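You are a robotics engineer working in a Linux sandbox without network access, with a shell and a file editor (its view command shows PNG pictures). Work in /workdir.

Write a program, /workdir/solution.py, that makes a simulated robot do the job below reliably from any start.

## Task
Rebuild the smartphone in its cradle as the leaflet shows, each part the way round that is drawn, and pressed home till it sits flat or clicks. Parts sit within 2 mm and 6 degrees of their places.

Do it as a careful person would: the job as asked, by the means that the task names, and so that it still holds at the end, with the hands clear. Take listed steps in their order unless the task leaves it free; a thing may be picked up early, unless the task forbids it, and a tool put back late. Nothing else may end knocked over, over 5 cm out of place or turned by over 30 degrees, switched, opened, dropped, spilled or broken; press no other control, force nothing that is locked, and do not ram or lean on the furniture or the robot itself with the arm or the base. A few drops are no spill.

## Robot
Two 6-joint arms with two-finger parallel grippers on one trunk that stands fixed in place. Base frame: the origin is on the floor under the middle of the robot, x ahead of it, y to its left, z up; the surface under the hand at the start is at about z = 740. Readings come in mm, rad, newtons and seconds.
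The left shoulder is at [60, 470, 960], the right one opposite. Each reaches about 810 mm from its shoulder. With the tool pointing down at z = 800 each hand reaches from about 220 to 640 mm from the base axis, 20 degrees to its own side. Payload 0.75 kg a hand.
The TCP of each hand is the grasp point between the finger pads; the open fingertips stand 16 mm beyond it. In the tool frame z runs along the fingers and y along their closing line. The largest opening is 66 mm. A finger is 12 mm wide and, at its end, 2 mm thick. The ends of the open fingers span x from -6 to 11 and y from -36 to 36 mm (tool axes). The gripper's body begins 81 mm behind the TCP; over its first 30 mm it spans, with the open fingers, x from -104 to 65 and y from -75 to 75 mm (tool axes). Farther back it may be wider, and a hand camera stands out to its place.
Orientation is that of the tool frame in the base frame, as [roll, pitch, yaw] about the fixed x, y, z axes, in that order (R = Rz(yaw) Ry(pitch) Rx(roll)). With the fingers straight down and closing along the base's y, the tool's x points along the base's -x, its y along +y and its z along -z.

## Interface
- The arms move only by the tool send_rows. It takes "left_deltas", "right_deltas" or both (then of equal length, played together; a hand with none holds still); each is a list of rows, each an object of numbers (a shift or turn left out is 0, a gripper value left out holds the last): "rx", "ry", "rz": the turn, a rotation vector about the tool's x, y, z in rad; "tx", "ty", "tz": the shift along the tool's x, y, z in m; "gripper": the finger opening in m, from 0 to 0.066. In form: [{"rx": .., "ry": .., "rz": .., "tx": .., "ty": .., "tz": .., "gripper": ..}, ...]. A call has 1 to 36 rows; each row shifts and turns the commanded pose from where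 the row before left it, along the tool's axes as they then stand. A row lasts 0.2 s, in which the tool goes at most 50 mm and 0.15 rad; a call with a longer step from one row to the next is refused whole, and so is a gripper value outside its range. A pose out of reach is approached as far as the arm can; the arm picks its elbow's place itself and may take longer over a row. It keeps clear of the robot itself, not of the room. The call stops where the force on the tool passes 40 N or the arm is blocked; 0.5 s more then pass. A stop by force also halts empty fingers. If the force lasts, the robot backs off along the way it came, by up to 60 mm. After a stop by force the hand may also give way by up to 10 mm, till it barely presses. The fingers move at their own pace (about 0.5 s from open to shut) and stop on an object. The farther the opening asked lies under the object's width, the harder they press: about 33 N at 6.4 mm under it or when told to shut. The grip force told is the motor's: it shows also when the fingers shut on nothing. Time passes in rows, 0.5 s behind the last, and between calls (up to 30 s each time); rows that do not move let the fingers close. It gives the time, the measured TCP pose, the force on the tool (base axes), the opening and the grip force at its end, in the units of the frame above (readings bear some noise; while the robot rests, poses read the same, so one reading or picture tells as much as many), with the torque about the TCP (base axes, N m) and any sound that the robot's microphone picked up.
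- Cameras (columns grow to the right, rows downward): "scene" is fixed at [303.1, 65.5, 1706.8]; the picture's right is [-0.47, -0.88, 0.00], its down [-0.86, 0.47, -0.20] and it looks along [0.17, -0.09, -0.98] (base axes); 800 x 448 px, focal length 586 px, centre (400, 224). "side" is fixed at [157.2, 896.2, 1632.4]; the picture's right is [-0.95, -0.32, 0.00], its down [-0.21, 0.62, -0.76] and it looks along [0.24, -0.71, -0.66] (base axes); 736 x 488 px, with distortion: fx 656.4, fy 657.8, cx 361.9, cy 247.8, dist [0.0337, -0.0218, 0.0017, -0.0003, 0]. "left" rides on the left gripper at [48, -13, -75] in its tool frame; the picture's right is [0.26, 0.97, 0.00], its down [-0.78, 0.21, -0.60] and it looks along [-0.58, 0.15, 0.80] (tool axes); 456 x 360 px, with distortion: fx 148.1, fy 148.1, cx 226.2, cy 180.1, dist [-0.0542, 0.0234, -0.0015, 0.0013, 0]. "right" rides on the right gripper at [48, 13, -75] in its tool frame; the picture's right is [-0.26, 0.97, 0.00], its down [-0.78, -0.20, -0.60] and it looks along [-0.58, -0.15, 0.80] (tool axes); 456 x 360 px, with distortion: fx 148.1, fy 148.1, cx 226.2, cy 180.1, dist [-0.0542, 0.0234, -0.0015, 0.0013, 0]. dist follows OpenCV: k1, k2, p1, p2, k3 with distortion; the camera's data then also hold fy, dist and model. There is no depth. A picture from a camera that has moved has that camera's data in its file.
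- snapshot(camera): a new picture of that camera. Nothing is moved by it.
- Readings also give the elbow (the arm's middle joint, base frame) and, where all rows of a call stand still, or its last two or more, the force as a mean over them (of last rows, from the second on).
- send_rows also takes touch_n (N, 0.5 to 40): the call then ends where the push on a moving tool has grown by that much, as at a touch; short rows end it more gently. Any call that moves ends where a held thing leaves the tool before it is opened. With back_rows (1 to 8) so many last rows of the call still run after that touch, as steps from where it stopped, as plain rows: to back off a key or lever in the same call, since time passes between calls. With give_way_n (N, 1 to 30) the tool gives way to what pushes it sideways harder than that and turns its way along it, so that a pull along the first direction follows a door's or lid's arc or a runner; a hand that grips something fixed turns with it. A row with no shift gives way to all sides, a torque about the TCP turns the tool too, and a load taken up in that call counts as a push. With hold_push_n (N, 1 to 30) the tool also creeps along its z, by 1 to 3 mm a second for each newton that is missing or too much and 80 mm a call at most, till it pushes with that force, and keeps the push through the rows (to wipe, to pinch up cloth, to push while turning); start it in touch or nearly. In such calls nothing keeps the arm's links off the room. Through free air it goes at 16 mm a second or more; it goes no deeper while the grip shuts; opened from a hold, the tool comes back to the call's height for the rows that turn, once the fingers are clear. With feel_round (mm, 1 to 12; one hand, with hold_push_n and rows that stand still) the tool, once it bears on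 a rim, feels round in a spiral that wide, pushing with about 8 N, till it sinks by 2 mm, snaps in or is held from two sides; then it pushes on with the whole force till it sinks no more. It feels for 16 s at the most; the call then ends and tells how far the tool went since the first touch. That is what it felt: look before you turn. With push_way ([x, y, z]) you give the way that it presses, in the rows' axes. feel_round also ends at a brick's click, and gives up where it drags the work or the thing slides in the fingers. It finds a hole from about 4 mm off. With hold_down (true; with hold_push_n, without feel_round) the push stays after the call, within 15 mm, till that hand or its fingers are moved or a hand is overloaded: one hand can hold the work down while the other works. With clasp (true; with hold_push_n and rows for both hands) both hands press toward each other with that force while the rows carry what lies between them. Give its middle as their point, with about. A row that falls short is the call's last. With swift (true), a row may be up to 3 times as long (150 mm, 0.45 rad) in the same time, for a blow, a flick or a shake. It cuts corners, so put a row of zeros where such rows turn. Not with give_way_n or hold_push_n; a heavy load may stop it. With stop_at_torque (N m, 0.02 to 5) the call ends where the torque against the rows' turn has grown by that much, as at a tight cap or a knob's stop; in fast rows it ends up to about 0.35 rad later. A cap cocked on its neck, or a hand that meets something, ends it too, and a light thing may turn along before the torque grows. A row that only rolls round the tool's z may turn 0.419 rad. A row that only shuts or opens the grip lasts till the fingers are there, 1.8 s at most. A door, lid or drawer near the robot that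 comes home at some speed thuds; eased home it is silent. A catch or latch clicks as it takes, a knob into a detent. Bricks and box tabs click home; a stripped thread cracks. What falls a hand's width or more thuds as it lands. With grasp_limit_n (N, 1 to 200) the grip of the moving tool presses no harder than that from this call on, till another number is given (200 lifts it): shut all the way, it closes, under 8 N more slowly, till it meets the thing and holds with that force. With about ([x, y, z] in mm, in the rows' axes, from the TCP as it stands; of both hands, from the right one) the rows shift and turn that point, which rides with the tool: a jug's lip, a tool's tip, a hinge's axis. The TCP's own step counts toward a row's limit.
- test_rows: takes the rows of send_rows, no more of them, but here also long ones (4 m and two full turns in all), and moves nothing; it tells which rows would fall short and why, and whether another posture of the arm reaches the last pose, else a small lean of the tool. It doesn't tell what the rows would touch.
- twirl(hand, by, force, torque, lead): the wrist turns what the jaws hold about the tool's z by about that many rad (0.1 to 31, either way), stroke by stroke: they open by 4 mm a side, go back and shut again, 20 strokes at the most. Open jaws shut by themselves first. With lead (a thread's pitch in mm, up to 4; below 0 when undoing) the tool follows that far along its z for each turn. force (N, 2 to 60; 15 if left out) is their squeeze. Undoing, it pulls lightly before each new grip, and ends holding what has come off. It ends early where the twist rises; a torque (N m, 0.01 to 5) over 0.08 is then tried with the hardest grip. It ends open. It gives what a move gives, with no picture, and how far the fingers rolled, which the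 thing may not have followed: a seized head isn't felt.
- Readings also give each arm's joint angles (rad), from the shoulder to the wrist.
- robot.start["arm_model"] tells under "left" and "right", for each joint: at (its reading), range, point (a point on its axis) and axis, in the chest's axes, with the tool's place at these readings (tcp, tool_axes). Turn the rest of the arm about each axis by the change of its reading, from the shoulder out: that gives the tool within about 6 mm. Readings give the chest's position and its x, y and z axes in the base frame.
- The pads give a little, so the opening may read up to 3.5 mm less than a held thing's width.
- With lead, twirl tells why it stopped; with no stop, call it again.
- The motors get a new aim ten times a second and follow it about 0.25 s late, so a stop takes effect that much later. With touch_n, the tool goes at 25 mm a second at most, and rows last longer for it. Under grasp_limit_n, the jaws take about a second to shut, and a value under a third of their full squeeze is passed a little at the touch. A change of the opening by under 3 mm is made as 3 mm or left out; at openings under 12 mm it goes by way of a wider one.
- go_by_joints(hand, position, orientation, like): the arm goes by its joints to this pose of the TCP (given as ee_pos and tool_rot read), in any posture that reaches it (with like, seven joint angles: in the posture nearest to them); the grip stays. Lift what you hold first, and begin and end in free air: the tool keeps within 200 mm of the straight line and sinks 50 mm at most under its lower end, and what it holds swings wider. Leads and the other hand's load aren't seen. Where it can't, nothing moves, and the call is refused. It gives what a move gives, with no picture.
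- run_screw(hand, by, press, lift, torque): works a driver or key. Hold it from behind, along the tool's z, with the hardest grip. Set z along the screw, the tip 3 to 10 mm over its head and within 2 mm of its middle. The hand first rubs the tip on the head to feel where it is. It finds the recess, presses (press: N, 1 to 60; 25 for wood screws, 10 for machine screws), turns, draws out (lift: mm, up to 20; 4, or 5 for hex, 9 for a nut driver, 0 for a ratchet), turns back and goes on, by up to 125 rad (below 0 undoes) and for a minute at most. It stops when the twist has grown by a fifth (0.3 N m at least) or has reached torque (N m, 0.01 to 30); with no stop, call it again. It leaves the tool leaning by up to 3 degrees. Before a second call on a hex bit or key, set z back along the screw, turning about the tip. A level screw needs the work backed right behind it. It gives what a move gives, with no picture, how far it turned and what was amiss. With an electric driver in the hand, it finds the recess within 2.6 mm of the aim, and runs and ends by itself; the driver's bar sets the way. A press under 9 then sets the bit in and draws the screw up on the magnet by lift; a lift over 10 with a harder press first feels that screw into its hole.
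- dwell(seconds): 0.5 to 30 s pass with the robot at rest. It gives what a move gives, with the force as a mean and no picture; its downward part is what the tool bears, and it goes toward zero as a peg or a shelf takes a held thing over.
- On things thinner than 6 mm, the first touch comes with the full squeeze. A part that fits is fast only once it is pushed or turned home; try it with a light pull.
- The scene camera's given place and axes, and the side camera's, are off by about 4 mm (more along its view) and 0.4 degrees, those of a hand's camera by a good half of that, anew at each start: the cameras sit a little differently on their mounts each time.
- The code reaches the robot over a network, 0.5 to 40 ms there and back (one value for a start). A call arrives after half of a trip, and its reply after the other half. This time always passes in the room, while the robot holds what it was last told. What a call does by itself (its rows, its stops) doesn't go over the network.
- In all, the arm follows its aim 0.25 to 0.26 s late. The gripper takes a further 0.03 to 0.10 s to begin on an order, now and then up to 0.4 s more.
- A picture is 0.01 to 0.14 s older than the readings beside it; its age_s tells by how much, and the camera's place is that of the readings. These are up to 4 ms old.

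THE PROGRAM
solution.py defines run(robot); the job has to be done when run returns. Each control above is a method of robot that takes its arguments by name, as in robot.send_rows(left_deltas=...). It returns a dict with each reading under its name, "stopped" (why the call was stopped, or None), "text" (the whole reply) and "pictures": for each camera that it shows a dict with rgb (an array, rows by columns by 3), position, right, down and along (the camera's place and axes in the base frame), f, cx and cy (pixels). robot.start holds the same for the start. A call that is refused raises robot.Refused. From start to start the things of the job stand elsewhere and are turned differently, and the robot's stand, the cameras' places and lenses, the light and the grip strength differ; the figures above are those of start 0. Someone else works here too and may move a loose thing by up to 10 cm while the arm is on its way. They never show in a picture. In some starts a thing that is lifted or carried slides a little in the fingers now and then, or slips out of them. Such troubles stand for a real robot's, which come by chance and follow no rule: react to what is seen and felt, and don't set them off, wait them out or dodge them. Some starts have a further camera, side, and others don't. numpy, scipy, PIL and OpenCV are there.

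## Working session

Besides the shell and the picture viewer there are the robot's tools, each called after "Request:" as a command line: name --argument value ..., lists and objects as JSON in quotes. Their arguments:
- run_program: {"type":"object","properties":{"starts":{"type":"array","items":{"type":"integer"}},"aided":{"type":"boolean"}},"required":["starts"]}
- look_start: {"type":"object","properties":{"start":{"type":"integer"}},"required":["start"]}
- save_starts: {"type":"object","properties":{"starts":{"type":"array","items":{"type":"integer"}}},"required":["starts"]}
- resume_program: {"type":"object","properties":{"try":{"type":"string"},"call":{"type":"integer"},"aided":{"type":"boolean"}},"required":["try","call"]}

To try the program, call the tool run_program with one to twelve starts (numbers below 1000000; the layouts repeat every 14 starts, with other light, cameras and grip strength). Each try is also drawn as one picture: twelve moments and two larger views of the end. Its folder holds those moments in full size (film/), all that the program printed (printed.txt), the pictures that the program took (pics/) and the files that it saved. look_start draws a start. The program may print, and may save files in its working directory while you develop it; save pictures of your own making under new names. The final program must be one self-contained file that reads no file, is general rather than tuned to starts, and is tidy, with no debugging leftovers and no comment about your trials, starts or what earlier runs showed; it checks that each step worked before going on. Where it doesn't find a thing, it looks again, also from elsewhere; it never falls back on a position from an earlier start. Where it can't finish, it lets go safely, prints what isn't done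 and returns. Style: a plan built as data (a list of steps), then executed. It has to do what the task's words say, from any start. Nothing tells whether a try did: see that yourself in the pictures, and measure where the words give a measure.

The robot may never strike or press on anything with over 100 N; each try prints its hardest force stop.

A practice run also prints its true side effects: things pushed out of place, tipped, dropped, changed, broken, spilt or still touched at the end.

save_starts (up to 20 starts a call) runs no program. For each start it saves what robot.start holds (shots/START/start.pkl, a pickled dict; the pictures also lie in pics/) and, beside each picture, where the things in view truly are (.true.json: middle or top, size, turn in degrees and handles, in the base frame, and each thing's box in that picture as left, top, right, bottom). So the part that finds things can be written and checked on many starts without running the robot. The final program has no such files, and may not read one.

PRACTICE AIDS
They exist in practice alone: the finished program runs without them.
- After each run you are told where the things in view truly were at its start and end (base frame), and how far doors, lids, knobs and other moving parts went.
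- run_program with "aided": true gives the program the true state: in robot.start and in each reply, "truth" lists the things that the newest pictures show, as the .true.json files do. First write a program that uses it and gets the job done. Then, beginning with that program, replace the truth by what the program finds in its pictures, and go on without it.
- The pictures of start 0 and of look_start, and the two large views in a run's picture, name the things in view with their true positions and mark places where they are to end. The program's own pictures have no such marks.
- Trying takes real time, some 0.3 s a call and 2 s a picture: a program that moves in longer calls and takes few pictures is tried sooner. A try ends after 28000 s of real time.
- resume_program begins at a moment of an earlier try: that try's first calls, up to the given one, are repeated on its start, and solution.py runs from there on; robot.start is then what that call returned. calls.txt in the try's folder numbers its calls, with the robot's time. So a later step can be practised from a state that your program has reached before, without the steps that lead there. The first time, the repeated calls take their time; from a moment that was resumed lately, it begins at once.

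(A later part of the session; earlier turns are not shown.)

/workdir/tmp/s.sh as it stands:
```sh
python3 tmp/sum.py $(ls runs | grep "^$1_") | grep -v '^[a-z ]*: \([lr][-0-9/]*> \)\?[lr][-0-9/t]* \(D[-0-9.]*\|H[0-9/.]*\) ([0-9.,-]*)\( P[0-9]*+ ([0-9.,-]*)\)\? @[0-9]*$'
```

```bash
cd /workdir && cp -r src tmp/src_074 && sh tmp/s.sh 074 2>&1 | head -150; ls runs | tail -20; wc -l src/*
```

```text
== 074_start72
back cove: l0/28> l180/28> l0/28> r0/28t0 H15/3.2 (0.8,0.0) P22+ (0.9,-1.0) @731
 FINISHED END calls 732 pictures 169 cpu 138
== 074_start73
main came: r0/28> l0/36t0 found l0/36t0 H0/2.0 (0.3,1.0) P12+ (0.3,-0.0) @236
chip shie: r0/28> l0/28t0 H1/1.0 (2.4,1.0)[y0 t2] l0/28t0 H3/1.1 (0.6,0.8)[y-1 t2] P12+ (0.7,-0.2)[y-1 t2] @559
  ? mai (4.2,2.3) l0/28t0 D-0.9 mai (0.7,0.3) @599
  ? bat (1.2,2.6) l0/28t0 D-2.6 D-2.0 D-2.0 SHIFT l0/28t0 D-0.9 bat (1.0,1.1) N bat (0.8,1.1) P7- bat (1.0,1.1) N bat (0.8,1.1) l0/28t0 D-2.4 D-2.1 D-1.0 SHIFT l0/28t0 D-1.2 D-2.3 D-1.2 SHIFT l0/28t0 D-1.1 D-0.9 bat (1.7,3.1)[y1 t2] l0/28t0 <stopped  (): the held thing left t> DROP@1084 found l0/28t0 D-2.6 D-2.6 D-2.4 SHIFT l0/28t0 <stopped  (): the held thing left t> DROP@1165 found l0/28t0 <stopped  (): the held thing left t> DROP@1190 found l0/28t0 D-2.4 D-2.4 <stopped  (): the held thing left t> DROP@1246 found l0/28t0 D-1.1 D-2.5 D-2.2 SHIFT l0/28t0 D-2.5 D-2.4 D-2.4 SHIFT l0/28t0 D-1.9 D-1.6 D-2.3 SHIFT l0/28t0 D-2.5 D-1.4 D-2.3 SHIFT l0/28t0 D-2.3 D-0.9 bat (1.5,1.3) N bat (0.9,1.1) N bat (1.0,1.0) @1592
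back cove: l1/10t2 H12/1.3 (1.9,6.1)[y0 t6] l0/28t0 H8/2.5 (1.9,0.1) P17+ (1.7,-0.9) @1693
 FINISHED END calls 1694 pictures 346 cpu 288
== 074_start74
screen fr: l0/36t4 BACKMOVED l0/36t2 H3/0.0 (0.2,0.2) @44
main boar: l0/36t8 <stopped  (): the held thing left t> MISS-4 l0/36t8 <stopped  (): the held thing left t> DROP@321 found l0/36t8 D-0.6 (0.3,0.7) @356
battery: l0/36t0 BACKMOVED l0/36t0 D-0.4 (0.3,0.5) @489
back cove: l1/22t8 H3/0.0 (1.9,0.9)[y-1 t1] P17+ (0.7,-0.9) @641
 FINISHED END calls 642 pictures 169 cpu 157
== 074_start75
battery: l0/28> r0/28t0 <stopped  (): the held thing left t> DROP@466 found r0/28t0 D-0.4 (0.2,0.5) @498
 FINISHED END calls 675 pictures 172 cpu 145
== 074_start76
 FINISHED END calls 729 pictures 179 cpu 140
== 074_start77
wide came: r0/28> l0/36t0 H0/0.9 (0.5,1.2) P17- (0.4,1.7) P12+ (0.3,0.4) @168
 FINISHED END calls 730 pictures 191 cpu 152
== 074_start78
screen fr: l0/28> r0/28t0 found r0/28t0 H1/0.0 (0.4,-0.0) @60
 FINISHED END calls 720 pictures 172 cpu 140
== 074_start79
screen fr: l0/28t0 <stopped  (): the held thing left t> DROP@22 found l0/28t0 H0/0.0 (0.4,0.2) @52
battery: l0/28t0 D-1.3 D-1.6 D-1.0 SHIFT l0/28t0 D-0.3 (0.4,0.7) @625
 FINISHED END calls 798 pictures 192 cpu 168
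== 074_start80
battery: l0/28t0 D-3.4 D-5.8 D-7.3 SHIFT l0/28t0 D-0.2 (0.1,0.7) @583
 FINISHED END calls 756 pictures 182 cpu 151
== 074_start81
earpiece: r0/28> l0/28t0 found l1/35t0 D-0.5 (0.3,-0.0) @104
charging : r90/36t0 H1/0.1 (0.2,1.5) P17- (0.8,1.4) P12+ (0.4,0.4) @385
 FINISHED END calls 789 pictures 180 cpu 145
== 074_start82
charging : r90/36t0 H3/0.0 (0.2,1.2) P17- (0.8,1.3) P12+ (0.3,0.2) @370
battery: l-90/28> BACKMOVED l-90/28> <stopped  (): the held thing left t> DROP@561 found l0/28t0 D-0.4 (0.3,0.8) @603
back cove: l0/28t0 found l0/28t0 <stopped  (): the held thing left t> DROP@749 found l0/28t0 H4/0.0 (0.4,0.4) P22+ (0.8,-0.8) @801
 FINISHED END calls 802 pictures 186 cpu 155
== 074_start83
main came: r0/28> l0/36t0 found l-90/36t6 H4/0.0 (0.2,1.1) P12+ (0.2,-0.3) @235
battery: l-90/28> BACKMOVED l-90/28> BACKMOVED l-90/28> l0/28t0 D-0.2 (0.1,0.6) @601
back cove: l180/-7> found l180/28> l0/28t0 H5/0.0 (1.1,0.2) P22+ (2.9,0.7) @813
 FINISHED END calls 814 pictures 187 cpu 155
067_start70
067_start71
068_start70
069_start70
070_start70
071_start70
072_start70
073_start70
074_start72
074_start73
074_start74
074_start75
074_start76
074_start77
074_start78
074_start79
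074_start80
074_start81
074_start82
074_start83
   71 src/a_head.py
  180 src/b_models.py
  257 src/c_match.py
  298 src/d_arm.py
  174 src/e_sight.py
  650 src/f_job.py
   74 src/z_debug.py
 1704 total
```

```bash
cd /workdir && cat src/a_head.py src/f_job.py | head -420
```

```text
"""Rebuilds the smartphone in its cradle.

The arms read their own pose only roughly, so the hand cameras do the measuring: drawn models of the parts are
matched to the pictures, and one Kalman filter keeps the poses of all things together with the arms' errors.
Lengths are in mm, angles in rad. The x axis of each thing runs along the phone, toward its camera end.
"""
import os                                                   #D
os.environ['OPENBLAS_NUM_THREADS'] = '1'                    #D
import sys, pickle, time; sys.path.insert(0, '/workdir/dev')  #D
from collections import Counter, namedtuple
from contextlib import suppress
from itertools import product

import cv2
import numpy as np
from scipy import ndimage
from scipy.spatial import ConvexHull
from scipy.spatial.transform import Rotation
cv2.setNumThreads(1)                                        #D
np.set_printoptions(precision=2, suppress=True, linewidth=200)  #D


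# ------------------------------------------------------------------------------------------------ poses

def turn(vector):
    return cv2.Rodrigues(np.asarray(vector, float))[0]


def pose_of(R=None, position=(0, 0, 0)):
    T = np.eye(4)
    if R is not None:
        T[:3, :3] = R
    T[:3, 3] = position
    return T


def flat(x=0., y=0., z=0., yaw=0.):
    return pose_of(turn([0, 0, yaw]), (x, y, z))


def raised(T, by):
    return flat(z=by) @ T


def twist(d):
    return pose_of(turn(d[3:]), d[:3])


def untwist(T):
    return np.r_[T[:3, 3], Rotation.from_matrix(T[:3, :3]).as_rotvec()]


def inv(T):
    return pose_of(T[:3, :3].T, -T[:3, :3].T @ T[:3, 3])


def apply(T, points):
    return np.asarray(points, float) @ T[:3, :3].T + T[:3, 3]


def yaw_of(T):
    return np.arctan2(T[1, 0], T[0, 0])


def adjoint(T):
    R = T[:3, :3]
    return np.block([[R, np.cross(T[:3, 3], R.T).T], [np.zeros((3, 3)), R]])


def spread(shift, height, tilt, yaw):
    return np.array([shift, shift, height, tilt, tilt, yaw], float)
# ------------------------------------------------------------------------------------------------ the job

LEANS = {44: 5, 36: .5, 28: 0, 20: 1, 10: 4}
CEILING, THIN, RELAY_COST, SWING = 785., 2.5, 6., 109.
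INSET, RISE, DOWN = 1.5, (2., 1.6), np.array([0, 0, -1.])
PARKING = {hand: flat(370, 340 * side, 900) @ leaning(0, .35) for hand, side in SIDE.items()}
FINGER_POINTS = np.array([(x + k * grown_x, y + k * grown_y, 16.6 - k * 31.6)
                          for k in (0, .05, .1, .16, .23, .3, .4, .6, 1)
                          for x, grown_x in ((-2.5, -7), (3.5, 0), (9.5, 6.3)) for y, grown_y in ((0, 2.8), (2, 11))])

# pose: the tool in the part's axes.  across: how wide the part is between the fingers.  kind: heading and lean.
Grip = namedtuple('Grip', 'pose across kind cost')
# spot: where the part is set down on the way, or None if it goes to its seat.
Leg = namedtuple('Leg', 'cost arm grip spot')


class Unfinished(Exception):
    pass


TROUBLES = Unfinished, Dropped, np.linalg.LinAlgError


def seat_of(name):
    return flat(*PARTS[name].seat)


def outline_of(name):
    return at_height(rect(*PARTS[name].size[:2]), 0)


def grips_for(name, lowest_bite):
    (length, width, height), bite = PARTS[name].size, max(PARTS[name].bite, lowest_bite)
    for quarter, (lean, cost) in product(range(4), LEANS.items()):
        across = length if quarter % 2 else width
        if across <= 60:
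            pose = leaning(quarter * np.pi / 2, np.radians(lean), bite)
            yield Grip(pose, across, (quarter, lean), cost + 8 * (height < THIN and across < width))


def leading_corner(name, side):
    return np.array([-1, side, 0]) * PARTS[name].size / 2


def entering(name, side, tilt):
    """The part's pose from its seat as it enters, with the corner toward the arm lowest."""
    part, corner = PARTS[name], leading_corner(name, side)
    if part.hover is None:
        shift, (pitch, roll) = -INSET * np.sign(corner), np.maximum(tilt, np.divide(RISE, part.size[:2]))
    else:
        shift, (pitch, roll) = (0, 0, part.hover), tilt
    R = turn([-side * roll, -pitch, 0])
    return pose_of(R, corner - R @ corner + shift)


def intrusion(T, opening, height_under):
    """How deep the fingers or the hand would reach into things at this pose."""
    fingers = apply(T, np.vstack([(FINGER_POINTS + (0, opening / 2, 0)) * (1, side, 1) for side in (-1, 1)]))
    hand = apply(T, HAND_OUTLINE[:-2])
    return max((height_under(fingers) - fingers[:, 2]).max(), (np.maximum(height_under(hand), TABLE_Z + 20) + 6 - hand[:, 2]).max(), 0)


def room_for(T, across, height_under, gaps):
    """The widest of these gaps by which the fingers can stand open around a part without meeting its neighbours."""
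    least = intrusion(T, across, height_under)
    return next((gap for gap in gaps if intrusion(T, across + gap + 1.5, height_under) < least + .5), gaps[-1])


class Job:
    def __init__(self, robot):
        self.robot, self.belief = robot, Belief()
        self.arms = [Arm(robot, self.belief, hand) for hand in SIDE]
        self.sight = Sight(robot, self.belief)
        self.home, self.setbacks, self.misses, self.out = set(), Counter(), Counter(), set(SIDE)

    # ---------------------------------------------------------------- getting about

    def held_by(self, arm):
        return [name for name in PARTS if self.belief.parent.get(name) == arm.tool]

    def park(self, arm):
        if arm.hand in self.out:
            arm.send(arm.through(arm.way_to(PARKING[arm.hand], CEILING + 25)))
            self.out.remove(arm.hand)

    def go(self, arm, T, **options):
        """Brings a hand over the work to a pose, once the other one is out of the way."""
        self.park(self.arms[arm is self.arms[0]])
        self.out.add(arm.hand)
        load = [apply(self.belief.local[name], outline_of(name)) for name in self.held_by(arm)]
        far = np.hypot(*(apply(T, TIP) - arm.tip())[:2]) > 25 or np.abs(arm.angles_for(T) - arm.angles).max() > .3
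        arm.run_in(T, way=arm.way_to(raised(T, 8), CEILING, load) if far else [], **options)

    def look_from(self, arm, x, y, z):
        views = [flat(x, y, z) @ leaning(heading * SIDE[arm.hand], lean) for lean in (.6, .4) for heading in (0, -.3, -.6, -1.2, .5)]
        self.go(arm, next((T for T in views if arm.reaches(T)), views[2]), opening=66)
        return self.sight.picture(arm)

    def nearer_arm(self, y):
        """The arm for work at this y; near the middle, the one that is out already."""
        return max(self.arms, key=lambda arm: y * SIDE[arm.hand] + 50 * (arm.hand in self.out))

    # ---------------------------------------------------------------- finding things

    def survey(self):
        """Measures the fingers in the hand cameras, and finds the cradle, the mats and the back cover."""
        left, right = self.arms
        for arm in self.arms:
            picture = Picture(self.robot.start['pictures'][arm.hand])
            picture.image[..., 1:] = 0
            self.belief.learn(*self.sight.match(arm, picture, arm.tool)[1])
        self.find_fixture(left, 'cradle', 540, 20)
        self.find_fixture(left, 'wide mat', 500, 220)
        self.belief.put(BACK, None, flat(500, 230, TABLE_Z), spread(50, 5, .1, 1))
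        self.find(BACK)
        self.find_fixture(right, 'module mat', 500, -180)

    def find_fixture(self, arm, name, x, y):
        sigma, level = spread(10, .2, .001, .1), TABLE_Z + MAT_HEIGHT
        self.belief.put(name, None, flat(x, y, level), sigma)
        for part in PARTS:
            if PARTS[part].mat == name:
                self.belief.put(part, name, flat(*PARTS[part].stand, STAND_HEIGHT), spread(.5, .15, .004, .01))
        for dx, dy in ((-25, 0), (-60, 50), (-60, -50), (-100, 0)):
            picture = self.look_from(arm, x + dx, y + dy + 40 * SIDE[arm.hand] * (name == 'cradle'), 870)
            if self.sight.search(arm, picture, name, (x, y, level), 140, np.radians(np.arange(-32, 33, 4)), sigma):
                self.sight.see(arm, picture, 'cradle')
                self.sight.see(arm, picture, arm.tool)
                return
        raise Unfinished(f'the {name} was not found')

    def find(self, name):
        """Looks for a part around where it was last believed to be: first for a sure match nearby, then for any."""
        large = name in LARGE
        (x, y), z, step = self.belief.pose(name)[:2, 3], *((870, 130) if large else (805, 80))
        places = {(np.clip(x + i * step, 400, 560), np.clip(y + j * step, -380, 420)) for i, j in product(range(-1, 2), range(-2, 3))}
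        places = sorted(places, key=lambda place: np.hypot((4 if large else 1) * (place[0] - x), place[1] - y))
        for (px, py), least_rating in [*product([] if large else places[:5], [1.8]), *product(places, [0])]:
            arm = self.nearer_arm(py)
            picture = self.look_from(arm, px - 15, py, z)
            self.take_bearings(arm, picture, [name])
            if self.search(arm, picture, name, px, py, least_rating):
                note('FOUND', name, untwist(self.belief.pose(name)) * (1, 1, 1, 57.3, 57.3, 57.3), level=0)  #D
                return
        raise Unfinished(f'the {name} was not found')

    def search(self, arm, picture, name, x, y, least_rating=0.):
        part, large = PARTS[name], name in LARGE
        yaws = yaw_of(self.belief.pose(name)) + np.radians(np.arange(-part.period / 2, part.period / 2, 7.5 if max(part.size) > 50 else 15))
        centre, radius = (x, y, TABLE_Z + (4 if large else 12)), 195 if large else 120
        return self.sight.search(arm, picture, name, centre, radius, yaws, spread(4, 2.5, .05, .15), least_rating)

    def take_bearings(self, arm, picture, doubtful):
        """Measures the nearest of the large things, and the phone if it is near, which tells where the camera is."""
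        def distance(name):
            return np.linalg.norm(self.belief.pose(name)[:3, 3] - arm.tip())

        self.sight.see(arm, picture, min((name for name in ('cradle', *MATS) if name in self.belief.local), key=distance), doubtful)
        for host in (FRAME, BOARD):
            if host in self.home and host not in doubtful and distance(host) < 130:
                if host == FRAME or any(PARTS[name].host == host for name in doubtful):
                    self.measure(arm, picture, host, doubtful)

    def measure(self, arm, picture, name, without=()):
        """Tells whether a part shows at or near the pose at which it is believed to be."""
        if self.sight.see(arm, picture, name, without):
            return True
        cov = self.belief.cov.copy()
        self.belief.loosen(name, spread(3, 1.5, .1, .15))
        if self.sight.see(arm, picture, name, without):
            return True
        self.belief.cov = cov
        return False

    def check(self, arm, name, either_way=False):
        picture = self.sight.picture(arm)
        self.take_bearings(arm, picture, [name])
        if either_way:
            self.sight.tell_way_round(arm, picture, name)
        seen = self.measure(arm, picture, name)
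        note('   OFFSET', name, self.offset(name) * (1, 1, 1, 1e3, 1e3, 1e3), level=1 if np.abs(self.offset(name)).max() < 10 else 3)  #D
        return seen

    def back_cover_moved(self, arm, name):
        """Tells whether the back cover, lying near where a hand works on another part, is found in a new place."""
        x, y, _ = before = self.belief.pose(BACK)[:3, 3]
        if name == BACK or self.belief.parent[BACK] is not None or np.linalg.norm(before - arm.tip()) > 200:
            return False
        picture = self.sight.picture(arm)
        self.take_bearings(arm, picture, [name])
        if not self.measure(arm, picture, BACK):
            self.search(arm, picture, BACK, x, y)
        note('BACKMOVED', before, self.belief.pose(BACK)[:3, 3], level=1) if np.linalg.norm(self.belief.pose(BACK)[:3, 3] - before) > 10 else 0  #D
        return np.linalg.norm(self.belief.pose(BACK)[:3, 3] - before) > 10

    def inspect(self, *names):
        """Measures parts in the phone from above and from two sides, and looks for those that aren't there."""
        x, y, _ = np.mean([self.place_of(name)[:3, 3] for name in names], 0)
        arm, sightings = self.nearer_arm(y), Counter()
        for name in names:
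            self.belief.put(name, PARTS[name].host, seat_of(name), spread(1.5, 1, .06, .02 if name in LARGE else .06))
        for dx, dy in ((-8, 0), (-75, -10), (-45, 70)):
            picture = self.look_from(arm, x + dx, y + dy * SIDE[arm.hand], 795)
            self.take_bearings(arm, picture, names)
            sightings.update(name for name in names if self.measure(arm, picture, name))
        for name in names:
            note('  INSPECT', name, sightings[name], self.offset(name) * (1, 1, 1, 1e3, 1e3, 1e3), 'misfit', np.array(self.misfit(name)), level=0)  #D
            if sightings[name] < 2:
                self.find(name)

    def place_of(self, name):
        return self.belief.pose(PARTS[name].host) @ seat_of(name)

    def offset(self, name):
        return untwist(inv(self.place_of(name)) @ self.belief.pose(name))

    def corner_offsets(self, name, pose=np.eye(4)):
        """How far the part's corners are from where they would be at this pose from its seat."""
        return apply(twist(self.offset(name)), outline_of(name)) - apply(pose, outline_of(name))

    def misfit(self, name):
        """How far the part's corners are aside of their places, and above them, at the most."""
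        offsets = self.corner_offsets(name)
        return np.abs(offsets[:, :2]).max(), offsets[:, 2].max()

    # ---------------------------------------------------------------- choosing how to carry

    def surroundings(self, name, pose):
        return self.sight.relief(*pose[:2, 3], 180, .6, self.belief.family(name))

    def overhangs(self, name):
        """Tells whether the fingertips can reach below a part's underside."""
        return self.belief.parent[name] in (PARTS[name].mat or FRAME, FRAME)

    def tilt_for(self, arm, name, grip_pose):
        """The least pitch or roll at which an arm with this grip can bring the part to its seat, or None."""
        way = np.array([1, 0] if abs(grip_pose[0, 1]) > .7 else [0, 1])
        tilts = (way * tilt for tilt in np.radians(np.arange(0, 27, 2)))
        return next((tilt for tilt in tilts if arm.works_at(self.place_of(name) @ entering(name, SIDE[arm.hand], tilt) @ grip_pose)), None)

    def grip_cost(self, arm, name, grip):
        """A grip costs the more, the more often it or one across the same sides has been tried in vain."""
        return grip.cost + self.setbacks[name, arm.hand, grip.across] + self.setbacks[name, arm.hand, grip.kind]

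    def ways_in(self, name, grips):
        """The arms and grips with which a part can be brought to its seat."""
        place, width = self.place_of(name), PARTS[name].size[1]
        height_under = self.surroundings(name, place)
        for arm, grip in product(self.arms, grips):
            tilt = self.tilt_for(arm, name, grip.pose)
            if tilt is not None:
                T = place @ entering(name, SIDE[arm.hand], tilt) @ grip.pose
                squeeze = sum(intrusion(T, grip.across + gap, height_under) for gap in (2, 5))
                cost = .04 * np.degrees(tilt.max()) ** 2 + squeeze + 3 * (not arm.reaches(T, .06)) + 12 * (grip.across != width > 50)
                yield Leg(cost + self.grip_cost(arm, name, grip), arm, grip, None)

    def next_leg(self, name):
        """The best way to take a part to its seat, or else to a free spot from which another grip can take it on."""
        here = self.belief.pose(name)
        height_under = self.surroundings(name, here)

        def pick_cost(arm, grip):
            T = here @ grip.pose
            return 2 * intrusion(T, min(grip.across + 4, 66), height_under) if arm.works_at(T, .015) else np.inf

        def by_cost(legs):
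            return sorted((leg for leg in legs if leg.cost < np.inf), key=lambda leg: leg.cost)

        if here[2, 2] < 0:
            grips = [grip._replace(pose=faces_of(name)[1] @ grip.pose) for grip in grips_for(name, .1) if grip.kind[1] > 30]
            picks = by_cost(Leg(self.grip_cost(arm, name, grip) + pick_cost(arm, grip) / 8 - grip.kind[1], arm, grip, None)
                            for arm, grip in product(self.arms, grips))
            return next((leg for pick in picks for leg in self.swings(name, pick)), None)
        grips = list(grips_for(name, -np.inf if self.overhangs(name) else .1))
        levelled = inv(here) @ flat(*here[:3, 3], yaw_of(here))
        if levelled[2, 2] < np.cos(.03):
            grips += [grip._replace(pose=levelled @ grip.pose, cost=grip.cost + 1) for grip in grips]
        legs = by_cost(leg._replace(cost=leg.cost + pick_cost(leg.arm, leg.grip)) for leg in self.ways_in(name, grips))
        picks = by_cost(Leg(self.grip_cost(arm, name, grip) + pick_cost(arm, grip) + RELAY_COST, arm, grip, None)
                        for arm, grip in product(self.arms, grips))
        onward = by_cost(self.ways_in(name, list(grips_for(name, .1))))
        for awkwardness, spot in self.free_spots(name) if picks and onward else ():
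            if legs and legs[0].cost < picks[0].cost + onward[0].cost + awkwardness + .5:
                break
            first, second = (next((leg for leg in options[:12] if leg.arm.works_at(spot @ leg.grip.pose, .08)), None)
                             for options in (picks, onward))
            if first:
                rest = second.cost if second else 50 + 30 * awkwardness
                legs = by_cost(legs + [first._replace(cost=first.cost + awkwardness + rest, spot=spot)])
        return legs[0] if legs else None

    def swings(self, name, pick):
        """Ways to turn over a part that was picked up face down: swung past its edge over a free spot, it topples there."""
        lean = max(LEANS) if PARTS[name].size[2] < THIN else pick.grip.kind[1]
        T = leaning(np.pi - 1.7 * SIDE[pick.arm.hand], np.radians(lean - SWING))
        T = raised(T, 7 - apply(T, np.vstack([HAND_OUTLINE, apply(inv(pick.grip.pose), outline_of(name))]))[:, 2].min())
        height_under = self.sight.relief(430, 0, 280, 2, [name])
        for lift, (_, spot) in product((0, 10), self.free_spots(name)):
            if pick.arm.works_at(spot @ T, .08) and height_under(apply(spot @ T, HAND_BACK)).max() < TABLE_Z + 1 + lift:
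                yield pick._replace(spot=raised(spot, lift) @ T @ inv(pick.grip.pose))

    def free_spots(self, name):
        """Poses on the table between the arms with room for the part and the fingers, the least awkward first."""
        length, width, _ = PARTS[name].size
        height_under = self.sight.relief(430, 0, 280, 2, self.belief.family(name))
        grid = np.array([(x, y, 0) for x, y in product(np.linspace(-.5, .5, 31), repeat=2)])
        room = grid * (length + (14 if length > 60 else 36), width + 30, 0)
        places = product(range(360, 441, 20), range(-160, 161, 20), np.radians(np.arange(-120, 121, 15)))
        for awkwardness, x, y, yaw in sorted((np.hypot(x - 400, y) / 200 + abs(yaw) / 2, x, y, yaw) for x, y, yaw in places):
            if height_under(apply(flat(x, y, 0, yaw), room)).max() < TABLE_Z + 1:
                yield awkwardness, flat(x, y, TABLE_Z, yaw)

    # ---------------------------------------------------------------- carrying

    def pick(self, arm, name, grip):
        """Takes a part; tells whether it is in the hand."""
        belief, height = self.belief, PARTS[name].size[2]
        planned = belief.pose(name)
        height_under, clear = self.surroundings(name, planned), height - min(PARTS[name].bite, 0)
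        opening = min(grip.across + room_for(planned @ grip.pose, grip.across, height_under, (18, 12, 8, 6, 4)), 66)
        self.go(arm, raised(planned @ grip.pose, clear + 22), opening=min(grip.across + 30, 66))
        if self.back_cover_moved(arm, name):
            return False
        for above in (clear + 5, None):
            if not self.check(arm, name, either_way=above is not None):
                self.setbacks[name, arm.hand, grip.across] += 1
                self.find(name)
                return False
            if np.abs(untwist(inv(planned) @ belief.pose(name)) / (8, 8, 8, .2, .2, .2)).max() > 1:
                return False
            if above:
                arm.settle(raised(belief.pose(name) @ grip.pose, above), 1.5, 1.5, tries=3)
        arm.open(opening, rest=0)
        T = raised(belief.pose(name) @ grip.pose, -.6 * min(self.misses[name, arm.hand], 2))
        arm.settle(raised(T, clear + 3), 1., 1.5, tries=4)
        if arm.settle(T, .9, .5, rise=clear + 3, tries=12):
            note('   at', apply(T, TIP) - arm.tip(), 'opening', opening)  #D
            if height < THIN and not self.overhangs(name):
                arm.lead(raised(arm.pose(), -.5), 1.5 * DOWN)
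            arm.open(grip.across - (4.5 if height < 3 else 6), rest=3)
        note('   shut', apply(T, TIP) - arm.tip(), 'width', arm.opening, 'of', grip.across, level=1 if -1.6 < arm.opening - grip.across < .5 else 0)  #D
        if not -2.2 < arm.opening - grip.across < 1:
            self.setbacks[name, arm.hand, grip.across] += 1.5
            self.setbacks[name, arm.hand, grip.kind] += 1.5
            self.misses[name, arm.hand] += arm.opening < grip.across
            arm.open(opening)
            arm.rise(25, pace=.5)
            belief.loosen(name, spread(3, .4, .02, .15))
            return False
```

```bash
cd /workdir && sed -n 350,650p src/f_job.py
```

```text
        belief.hand_over(name, arm.tool, spread(.7, .4, .01, .005))
        belief.local[name][1, 3] = 0
        self.home.discard(name)
        arm.holding = arm.opening
        arm.rise(25, pace=.5)
        return True

    def let_go(self, arm, name, onto):
        """Opens as far as there is room, and rises clear of the part."""
        self.belief.hand_over(name, onto, spread(.5, .5, .03, .02))
        height_under = self.surroundings(name, self.belief.pose(name))
        room = room_for(raised(arm.pose(), -1.5 if PARTS[name].clicks else .7), arm.opening, height_under, (10, 7, 5, 3.5))
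        note('   room', room)  #D
        arm.open(arm.opening + room)
        arm.rise(16, pace=.5)

    def check_hold(self, arm, name):
        """Measures how the part sits between the fingers now; it tips there, the more if it is thin, but hardly turns."""
        closing, tip = np.abs(self.belief.local[name][1, :2]) > .7, .05 if PARTS[name].size[2] < 3 else .018
        self.belief.loosen(name, np.r_[np.where(closing, .4, .8), .8, np.where(closing, tip, min(tip, 1 / arm.opening)), .006])
        return self.check(arm, name)

    def set_down(self, arm, name, spot=None):
        """Lays a part on the table, at a given spot or else at the first that the hand reaches."""
        def goal():
            T = spot @ inv(self.belief.local[name])
            return raised(T, max(TABLE_Z - apply(T, FINGER_POINTS)[:, 2].min(), 0))

        if spot is None:
            spots = (spot for _, spot in self.free_spots(name) if arm.works_at(spot @ inv(self.belief.local[name])))
            spot = next(spots, self.belief.pose(name))
        self.go(arm, raised(goal(), 16))
        if self.back_cover_moved(arm, name):
            return self.set_down(arm, name)
        self.check_hold(arm, name)
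        arm.run_in(raised(goal(), 4), learn=.7)
        arm.run_in(raised(goal(), -1), learn=0)
        self.let_go(arm, name, None)
        x, y, _ = self.belief.local[name][:3, 3]
        self.belief.put(name, None, flat(x, y, TABLE_Z, yaw_of(self.belief.local[name])), spread(2, .3, .003, .06))

    def draw_in(self, arm, name, tilt):
        """Sets a part's lowest corner down inside its brackets and draws it up against them, first across, then along.

        Tells whether the picture shows it between them."""
        side, place = SIDE[arm.hand], self.place_of(name)
        corner, pose = leading_corner(name, side), entering(name, side, tilt)
        along, across = np.sign(corner[:2, None]) * place[:3, :2].T

        def stray():
            return apply(self.belief.pose(name), corner) - apply(place, corner)

        def push(way, force):
            arm.lead(pose_of(None, way * (max(-way @ stray(), 0) + .5)) @ arm.pose(), force)
            note('   push', stray() * (1, -side, 1), (self.offset(name)[3:] * 1e3).round(), level=2)  #D

        def straighten(force):
            roll, _, yaw = self.offset(name)[3:]
            R = place[:3, :3] @ turn([side * np.clip(-side * roll - max(tilt[1], .008), 0, .03), 0, -yaw]) @ place[:3, :3].T
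            pivot = apply(self.belief.pose(name), corner)
            arm.lead(pose_of(R, pivot - R @ pivot) @ arm.pose(), force)

        def between_brackets():
            self.jolted(FRAME)
            self.belief.loosen(name, spread(.8, .4, .015, .007))
            seen = self.check(arm, name)
            short = -np.sign(corner[:2]) * self.corner_offsets(name, pose @ flat(*INSET * np.sign(corner[:2])))[:, :2]
            note('  DRAWN', name, seen, 'corner', (apply(twist(self.offset(name)), corner) - corner) * (1, -side, 1), (self.offset(name)[3:] * 1e3).round(), 'worst', np.array([short.min(), short.max()]), level=0)  #D
            return seen and short.min() > -.95 and short.max() < 1.15

        T = place @ pose @ inv(self.belief.local[name])
        arm.settle(raised(T, 5), 1., 1.5, tries=3)
        arm.settle(raised(T, .3), .9, 1.2, tries=8)
        push(DOWN, 4.5 * DOWN)
        push(across, 4.5 * DOWN + 1.5 * across)
        straighten(4.5 * DOWN + .7 * across)
        push(along, 4.5 * DOWN + .5 * across + (2.5 if PARTS[name].size[1] > 50 and tilt[1] < .02 else 1.5) * along)
        arm.lead(arm.pose(), 2 * DOWN)
        if between_brackets():
            return True
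        if np.abs(stray()[:2]).max() > .8:
            return False
        straighten(2 * DOWN)
        return between_brackets()

    def hover_over(self, arm, name, tilt):
        """Holds a part just over its seat, high enough for the fingertips to keep clear of its neighbours."""
        pose = entering(name, SIDE[arm.hand], tilt)
        T = self.place_of(name) @ pose @ inv(self.belief.local[name])
        height_under = self.surroundings(name, T)
        lift = max(intrusion(raised(T, -2.7), arm.opening + gap, height_under) for gap in (4, 8, 13)) * (name != FRAME)
        arm.settle(raised(T, lift + 5), 1., 1.5, tries=3)
        short = 0
        for i in range(16):
            miss = arm.run_in(raised(T, lift), learn=.4)
            short = short + 1 if miss[2] < -1 else 0
            if short > 2:
                lift, short = lift - miss[2], 0
            offsets = self.corner_offsets(name, raised(pose, lift))
            if np.all(np.abs(offsets) < (1 + .06 * i) * np.array([.6, .6, .9])):
                break
        note('  HOVER', name, i, 'lift %.1f' % lift, self.offset(name)[:3], (self.offset(name)[3:] * 1e3).round(), level=0)  #D
        return True

    def insert(self, arm, name):
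        """Puts the part in the hand into its place, or lays it on the table if it is held too badly for that."""
        part = PARTS[name]
        for above in (18, 8, 8, 8):
            tilt = self.tilt_for(arm, name, inv(self.belief.local[name]))
            if tilt is None:
                break
            self.go(arm, raised(self.place_of(name) @ entering(name, SIDE[arm.hand], tilt) @ inv(self.belief.local[name]), above))
            if not self.check_hold(arm, name):
                break
            if above < 10 and arm.reaches(self.place_of(name) @ entering(name, SIDE[arm.hand], tilt) @ inv(self.belief.local[name]), -.02):
                if (self.draw_in if part.hover is None else self.hover_over)(arm, name, tilt):
                    self.let_go(arm, name, part.host)
                    self.jolted(part.host)
                    return True
                arm.rise(8, pace=.5)
        note('SHIFTED', name, level=0)  #D
        self.set_down(arm, name)
        return False

    def jolted(self, name):
        """Allows for the play that a part and those under it have in their places."""
        while name in PARTS:
            self.belief.loosen(name, spread(.2, 0, 0, .002) if name == FRAME else spread(.6, .3, .01, .015))
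            name = PARTS[name].host

    def carry(self, name, leg):
        """Takes a part one leg further; tells whether it has been put into the phone."""
        note('LEG', name, leg.arm.hand, 'cost %.1f' % leg.cost, 'heading %.0f' % np.degrees(yaw_of(leg.grip.pose)), 'lean %.0f' % np.degrees(np.arcsin(leg.grip.pose[2, 0])), *(('tilt', np.degrees(self.tilt_for(leg.arm, name, leg.grip.pose))) if leg.spot is None else ('to', untwist(leg.spot)[[0, 1, 5]])), level=1)  #D
        try:
            if not self.pick(leg.arm, name, leg.grip):
                return False
            checkpoint(self, 'held ' + name)  #D
            if leg.spot is not None:
                self.set_down(leg.arm, name, leg.spot)
                return False
            self.setbacks[name, leg.arm.hand, leg.grip.across] += .5
            return self.insert(leg.arm, name)
        except Dropped:
            checkpoint(self, 'dropped ' + name)  #D
            self.belief.hand_over(name, None, spread(20, 20, .3, .5))
            leg.arm.rise(20)
            self.find(name)
            return False

    # ---------------------------------------------------------------- pressing

    def pointing(self, spot):
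        """The arm that gets to a spot best, and its pose with the fingertips on it."""
        def touch(arm, lean):
            away = spot - SHOULDER[arm.hand]
            return flat(*spot, np.arctan2(away[1], away[0]) + .35 * SIDE[arm.hand]) @ flat(x=1) @ leaning(0, lean)

        arm, lean = min(product(self.arms, np.radians([30, 36, 42])),
                        key=lambda c: max(c[0].angles_for(touch(*c))[1], 1.02) + .1 * c[1] - .03 * (c[0].hand in self.out))
        return arm, touch(arm, lean)

    def nudge(self, name):
        """Pushes a part that lies a little off toward its place, from the side on which it stands out the most.

        Tells whether there was room for the fingers there."""
        outline, here = outline_of(name), self.belief.pose(name)
        proud = (self.corner_offsets(name) * np.sign(outline))[:, :2]
        corner, axis = np.unravel_index(proud.argmax(), proud.shape)
        weights = (outline[:, axis] == outline[corner, axis]) * np.maximum(proud[:, axis], 0) ** 2
        handle = weights @ (outline - 4 * np.sign(outline) * (np.arange(3) != axis)) / weights.sum()
        outward = np.r_[here[:2, axis], 0] * np.sign(outline[corner, axis])
        arm, T = self.pointing(apply(here, handle + (0, 0, min(PARTS[name].size[2] / 2, 2))))
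        height_under = self.sight.relief(*here[:2, 3], 180, .5, ())
        free = [back for back in np.arange(0, 9, .5)
                if max(intrusion(flat(*(back + more) * outward) @ T, 0, height_under) for more in (0, 1, 2)) < .4]
        if not free:
            return False
        clear = free[0]
        start = flat(*(clear + 2) * outward) @ T
        self.go(arm, raised(start, 16), opening=0)
        arm.settle(raised(start, 8), 1., 1.5, tries=4)
        arm.settle(start, 1., .6, rise=8, tries=8)
        note('  NUDGE', name, arm.hand, 'handle', handle[:2], 'out', outward, 'clear', clear, 'proud %.1f' % proud.max(), 'at', arm.tip() - apply(start, TIP), level=0)  #D
        arm.lead(flat(*(clear - proud.max() - .7) * outward) @ T, np.zeros(3))
        note('     went', arm.tip() - apply(start, TIP), level=0)  #D
        arm.rise(16, pace=.5)
        self.jolted(PARTS[name].host)
        return True

    def press(self, name, hardest):
        """Presses a part with the fingertips, spread if it is a wide one, harder and harder till it clicks."""
        part, clicks = PARTS[name], self.clicks()
        arm, T = self.pointing(apply(self.belief.pose(name), (0, 0, part.size[2])))
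        self.go(arm, raised(T, 10), opening=.4 * part.size[1] * (part.size[1] > 50))
        arm.run_in(raised(T, 3), rise=6, learn=.7)
        arm.settle(raised(T, .8), .9, 1., rise=6, tries=8)
        touching, down = arm.aim, arm.bracing(.8 * DOWN + .23 * T[:3, 2])
        for force in range(7, hardest + 1, 5):
            ran = arm.send([touching + force * down], rest=2)
            note(f'   push {force}', apply(T, TIP) - arm.tip(), 'F', arm.force, 'aim1 %.3f' % arm.aim[1], self.clicks() > clicks)  #D
            if self.clicks() > clicks or not ran or np.hypot(*(apply(T, TIP) - arm.tip())[:2]) > min(part.size[:2]) / 4 + .08 * force:
                break
        if ran:
            arm.send([touching], rest=0)
        arm.rise(16, pace=.5)
        note('  PRESSED', name, force, self.clicks() > clicks, level=0)  #D
        self.jolted(part.host)

    # ---------------------------------------------------------------- steps

    def clicks(self):
        """How many parts have been heard to click home, less those heard to pop out again."""
        return sum(arm.heard['snap'] + arm.heard['click'] - arm.heard['pop'] for arm in self.arms)

    def in_doubt(self, name):
        """A part that has clicked home stays there, unless one has been heard to pop out for good."""
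        return not PARTS[name].clicks or self.clicks() < sum(PARTS[other].clicks for other in self.home)

    def fit(self, name):
        """Carries, nudges and presses a part till it has clicked, or till the pictures show it lying flat in its place."""
        part, clicks, presses, nudges = PARTS[name], self.clicks(), 0, 0
        for _ in range(24):
            (aside, above), (x, y, *_, yaw) = self.misfit(name), self.offset(name)
            above -= .6 * (name == FRAME)
            down = above < 1 and aside < 1.9 - 1.6 * max(above - .5, 0)
            if (self.clicks() > clicks and np.hypot(x, y) < 4 or down and presses > 2) if part.clicks else down:
                self.belief.put(name, part.host, seat_of(name) @ flat(x, y, 0, yaw), spread(.15, .1, .002, .2 / max(part.size)))
                self.home.add(name)
                checkpoint(self, 'done ' + name)  #D
                return
            if aside < (2.2 if part.clicks else .8) and above < 4 and abs(yaw) < .07 and presses < (3 if part.clicks else 1):
                self.press(name, 7 if not part.clicks else 32 if 'cover' in name else 17 + 5 * (presses > 1))
                presses += 1
            else:
                leg = self.next_leg(name)
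                if above < 4 and aside < (8 if leg is None else 3.2 * (nudges < 2 and not part.clicks)) and self.nudge(name):
                    nudges += 1
                elif leg is None:
                    break
                elif self.carry(name, leg):
                    presses = nudges = 0
                else:
                    continue
            self.inspect(name)
            checkpoint(self, 'placed ' + name)  #D
        self.home.discard(name)
        raise Unfinished(f'the {name} could not be fitted')

    def confirm(self, *names):
        """Makes sure that parts have stayed in their places."""
        names = list(filter(self.in_doubt, names))
        if names:
            self.inspect(*names)
        for name in filter(self.in_doubt, names):
            self.fit(name)

    def withdraw(self):
        """Puts down what a hand still holds, and takes both hands away."""
        for arm in self.arms:
            for name in self.held_by(arm):
                with suppress(*TROUBLES):
                    self.set_down(arm, name)
                arm.open(arm.opening + 10)
            self.park(arm)


PLAN = [
    (Job.survey,),
    (Job.fit, FRAME),
    (Job.fit, 'earpiece'),
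    (Job.fit, 'wide camera'),
    (Job.fit, 'main camera'),
    (Job.confirm, 'earpiece'),
    (Job.fit, 'vibration unit'),
    (Job.fit, 'loudspeaker'),
    (Job.fit, 'charging socket'),
    (Job.confirm, 'vibration unit', 'loudspeaker'),
    (Job.fit, BOARD),
    (Job.fit, 'card reader'),
    (Job.confirm, BOARD),
    (Job.fit, 'chip shield'),
    (Job.confirm, BOARD),
    (Job.fit, 'battery'),
    (Job.confirm, 'vibration unit', 'loudspeaker', 'charging socket'),
    (Job.fit, 'speaker cover'),
    (Job.confirm, BOARD, 'card reader', 'chip shield'),
    (Job.fit, 'board cover'),
    (Job.confirm, 'battery', 'speaker cover'),
    (Job.confirm, 'earpiece', 'wide camera', 'main camera'),
    (Job.fit, BACK),
]


def run(robot):
    job = Job(robot)
    try:
        for action, *names in PLAN:
            action(job, *names)
    except (*TROUBLES, robot.Refused) as trouble:
        print(f'Stopped: {trouble}. Not fitted:', ', '.join(name for name in PARTS if name not in job.home))
    job.withdraw()
```

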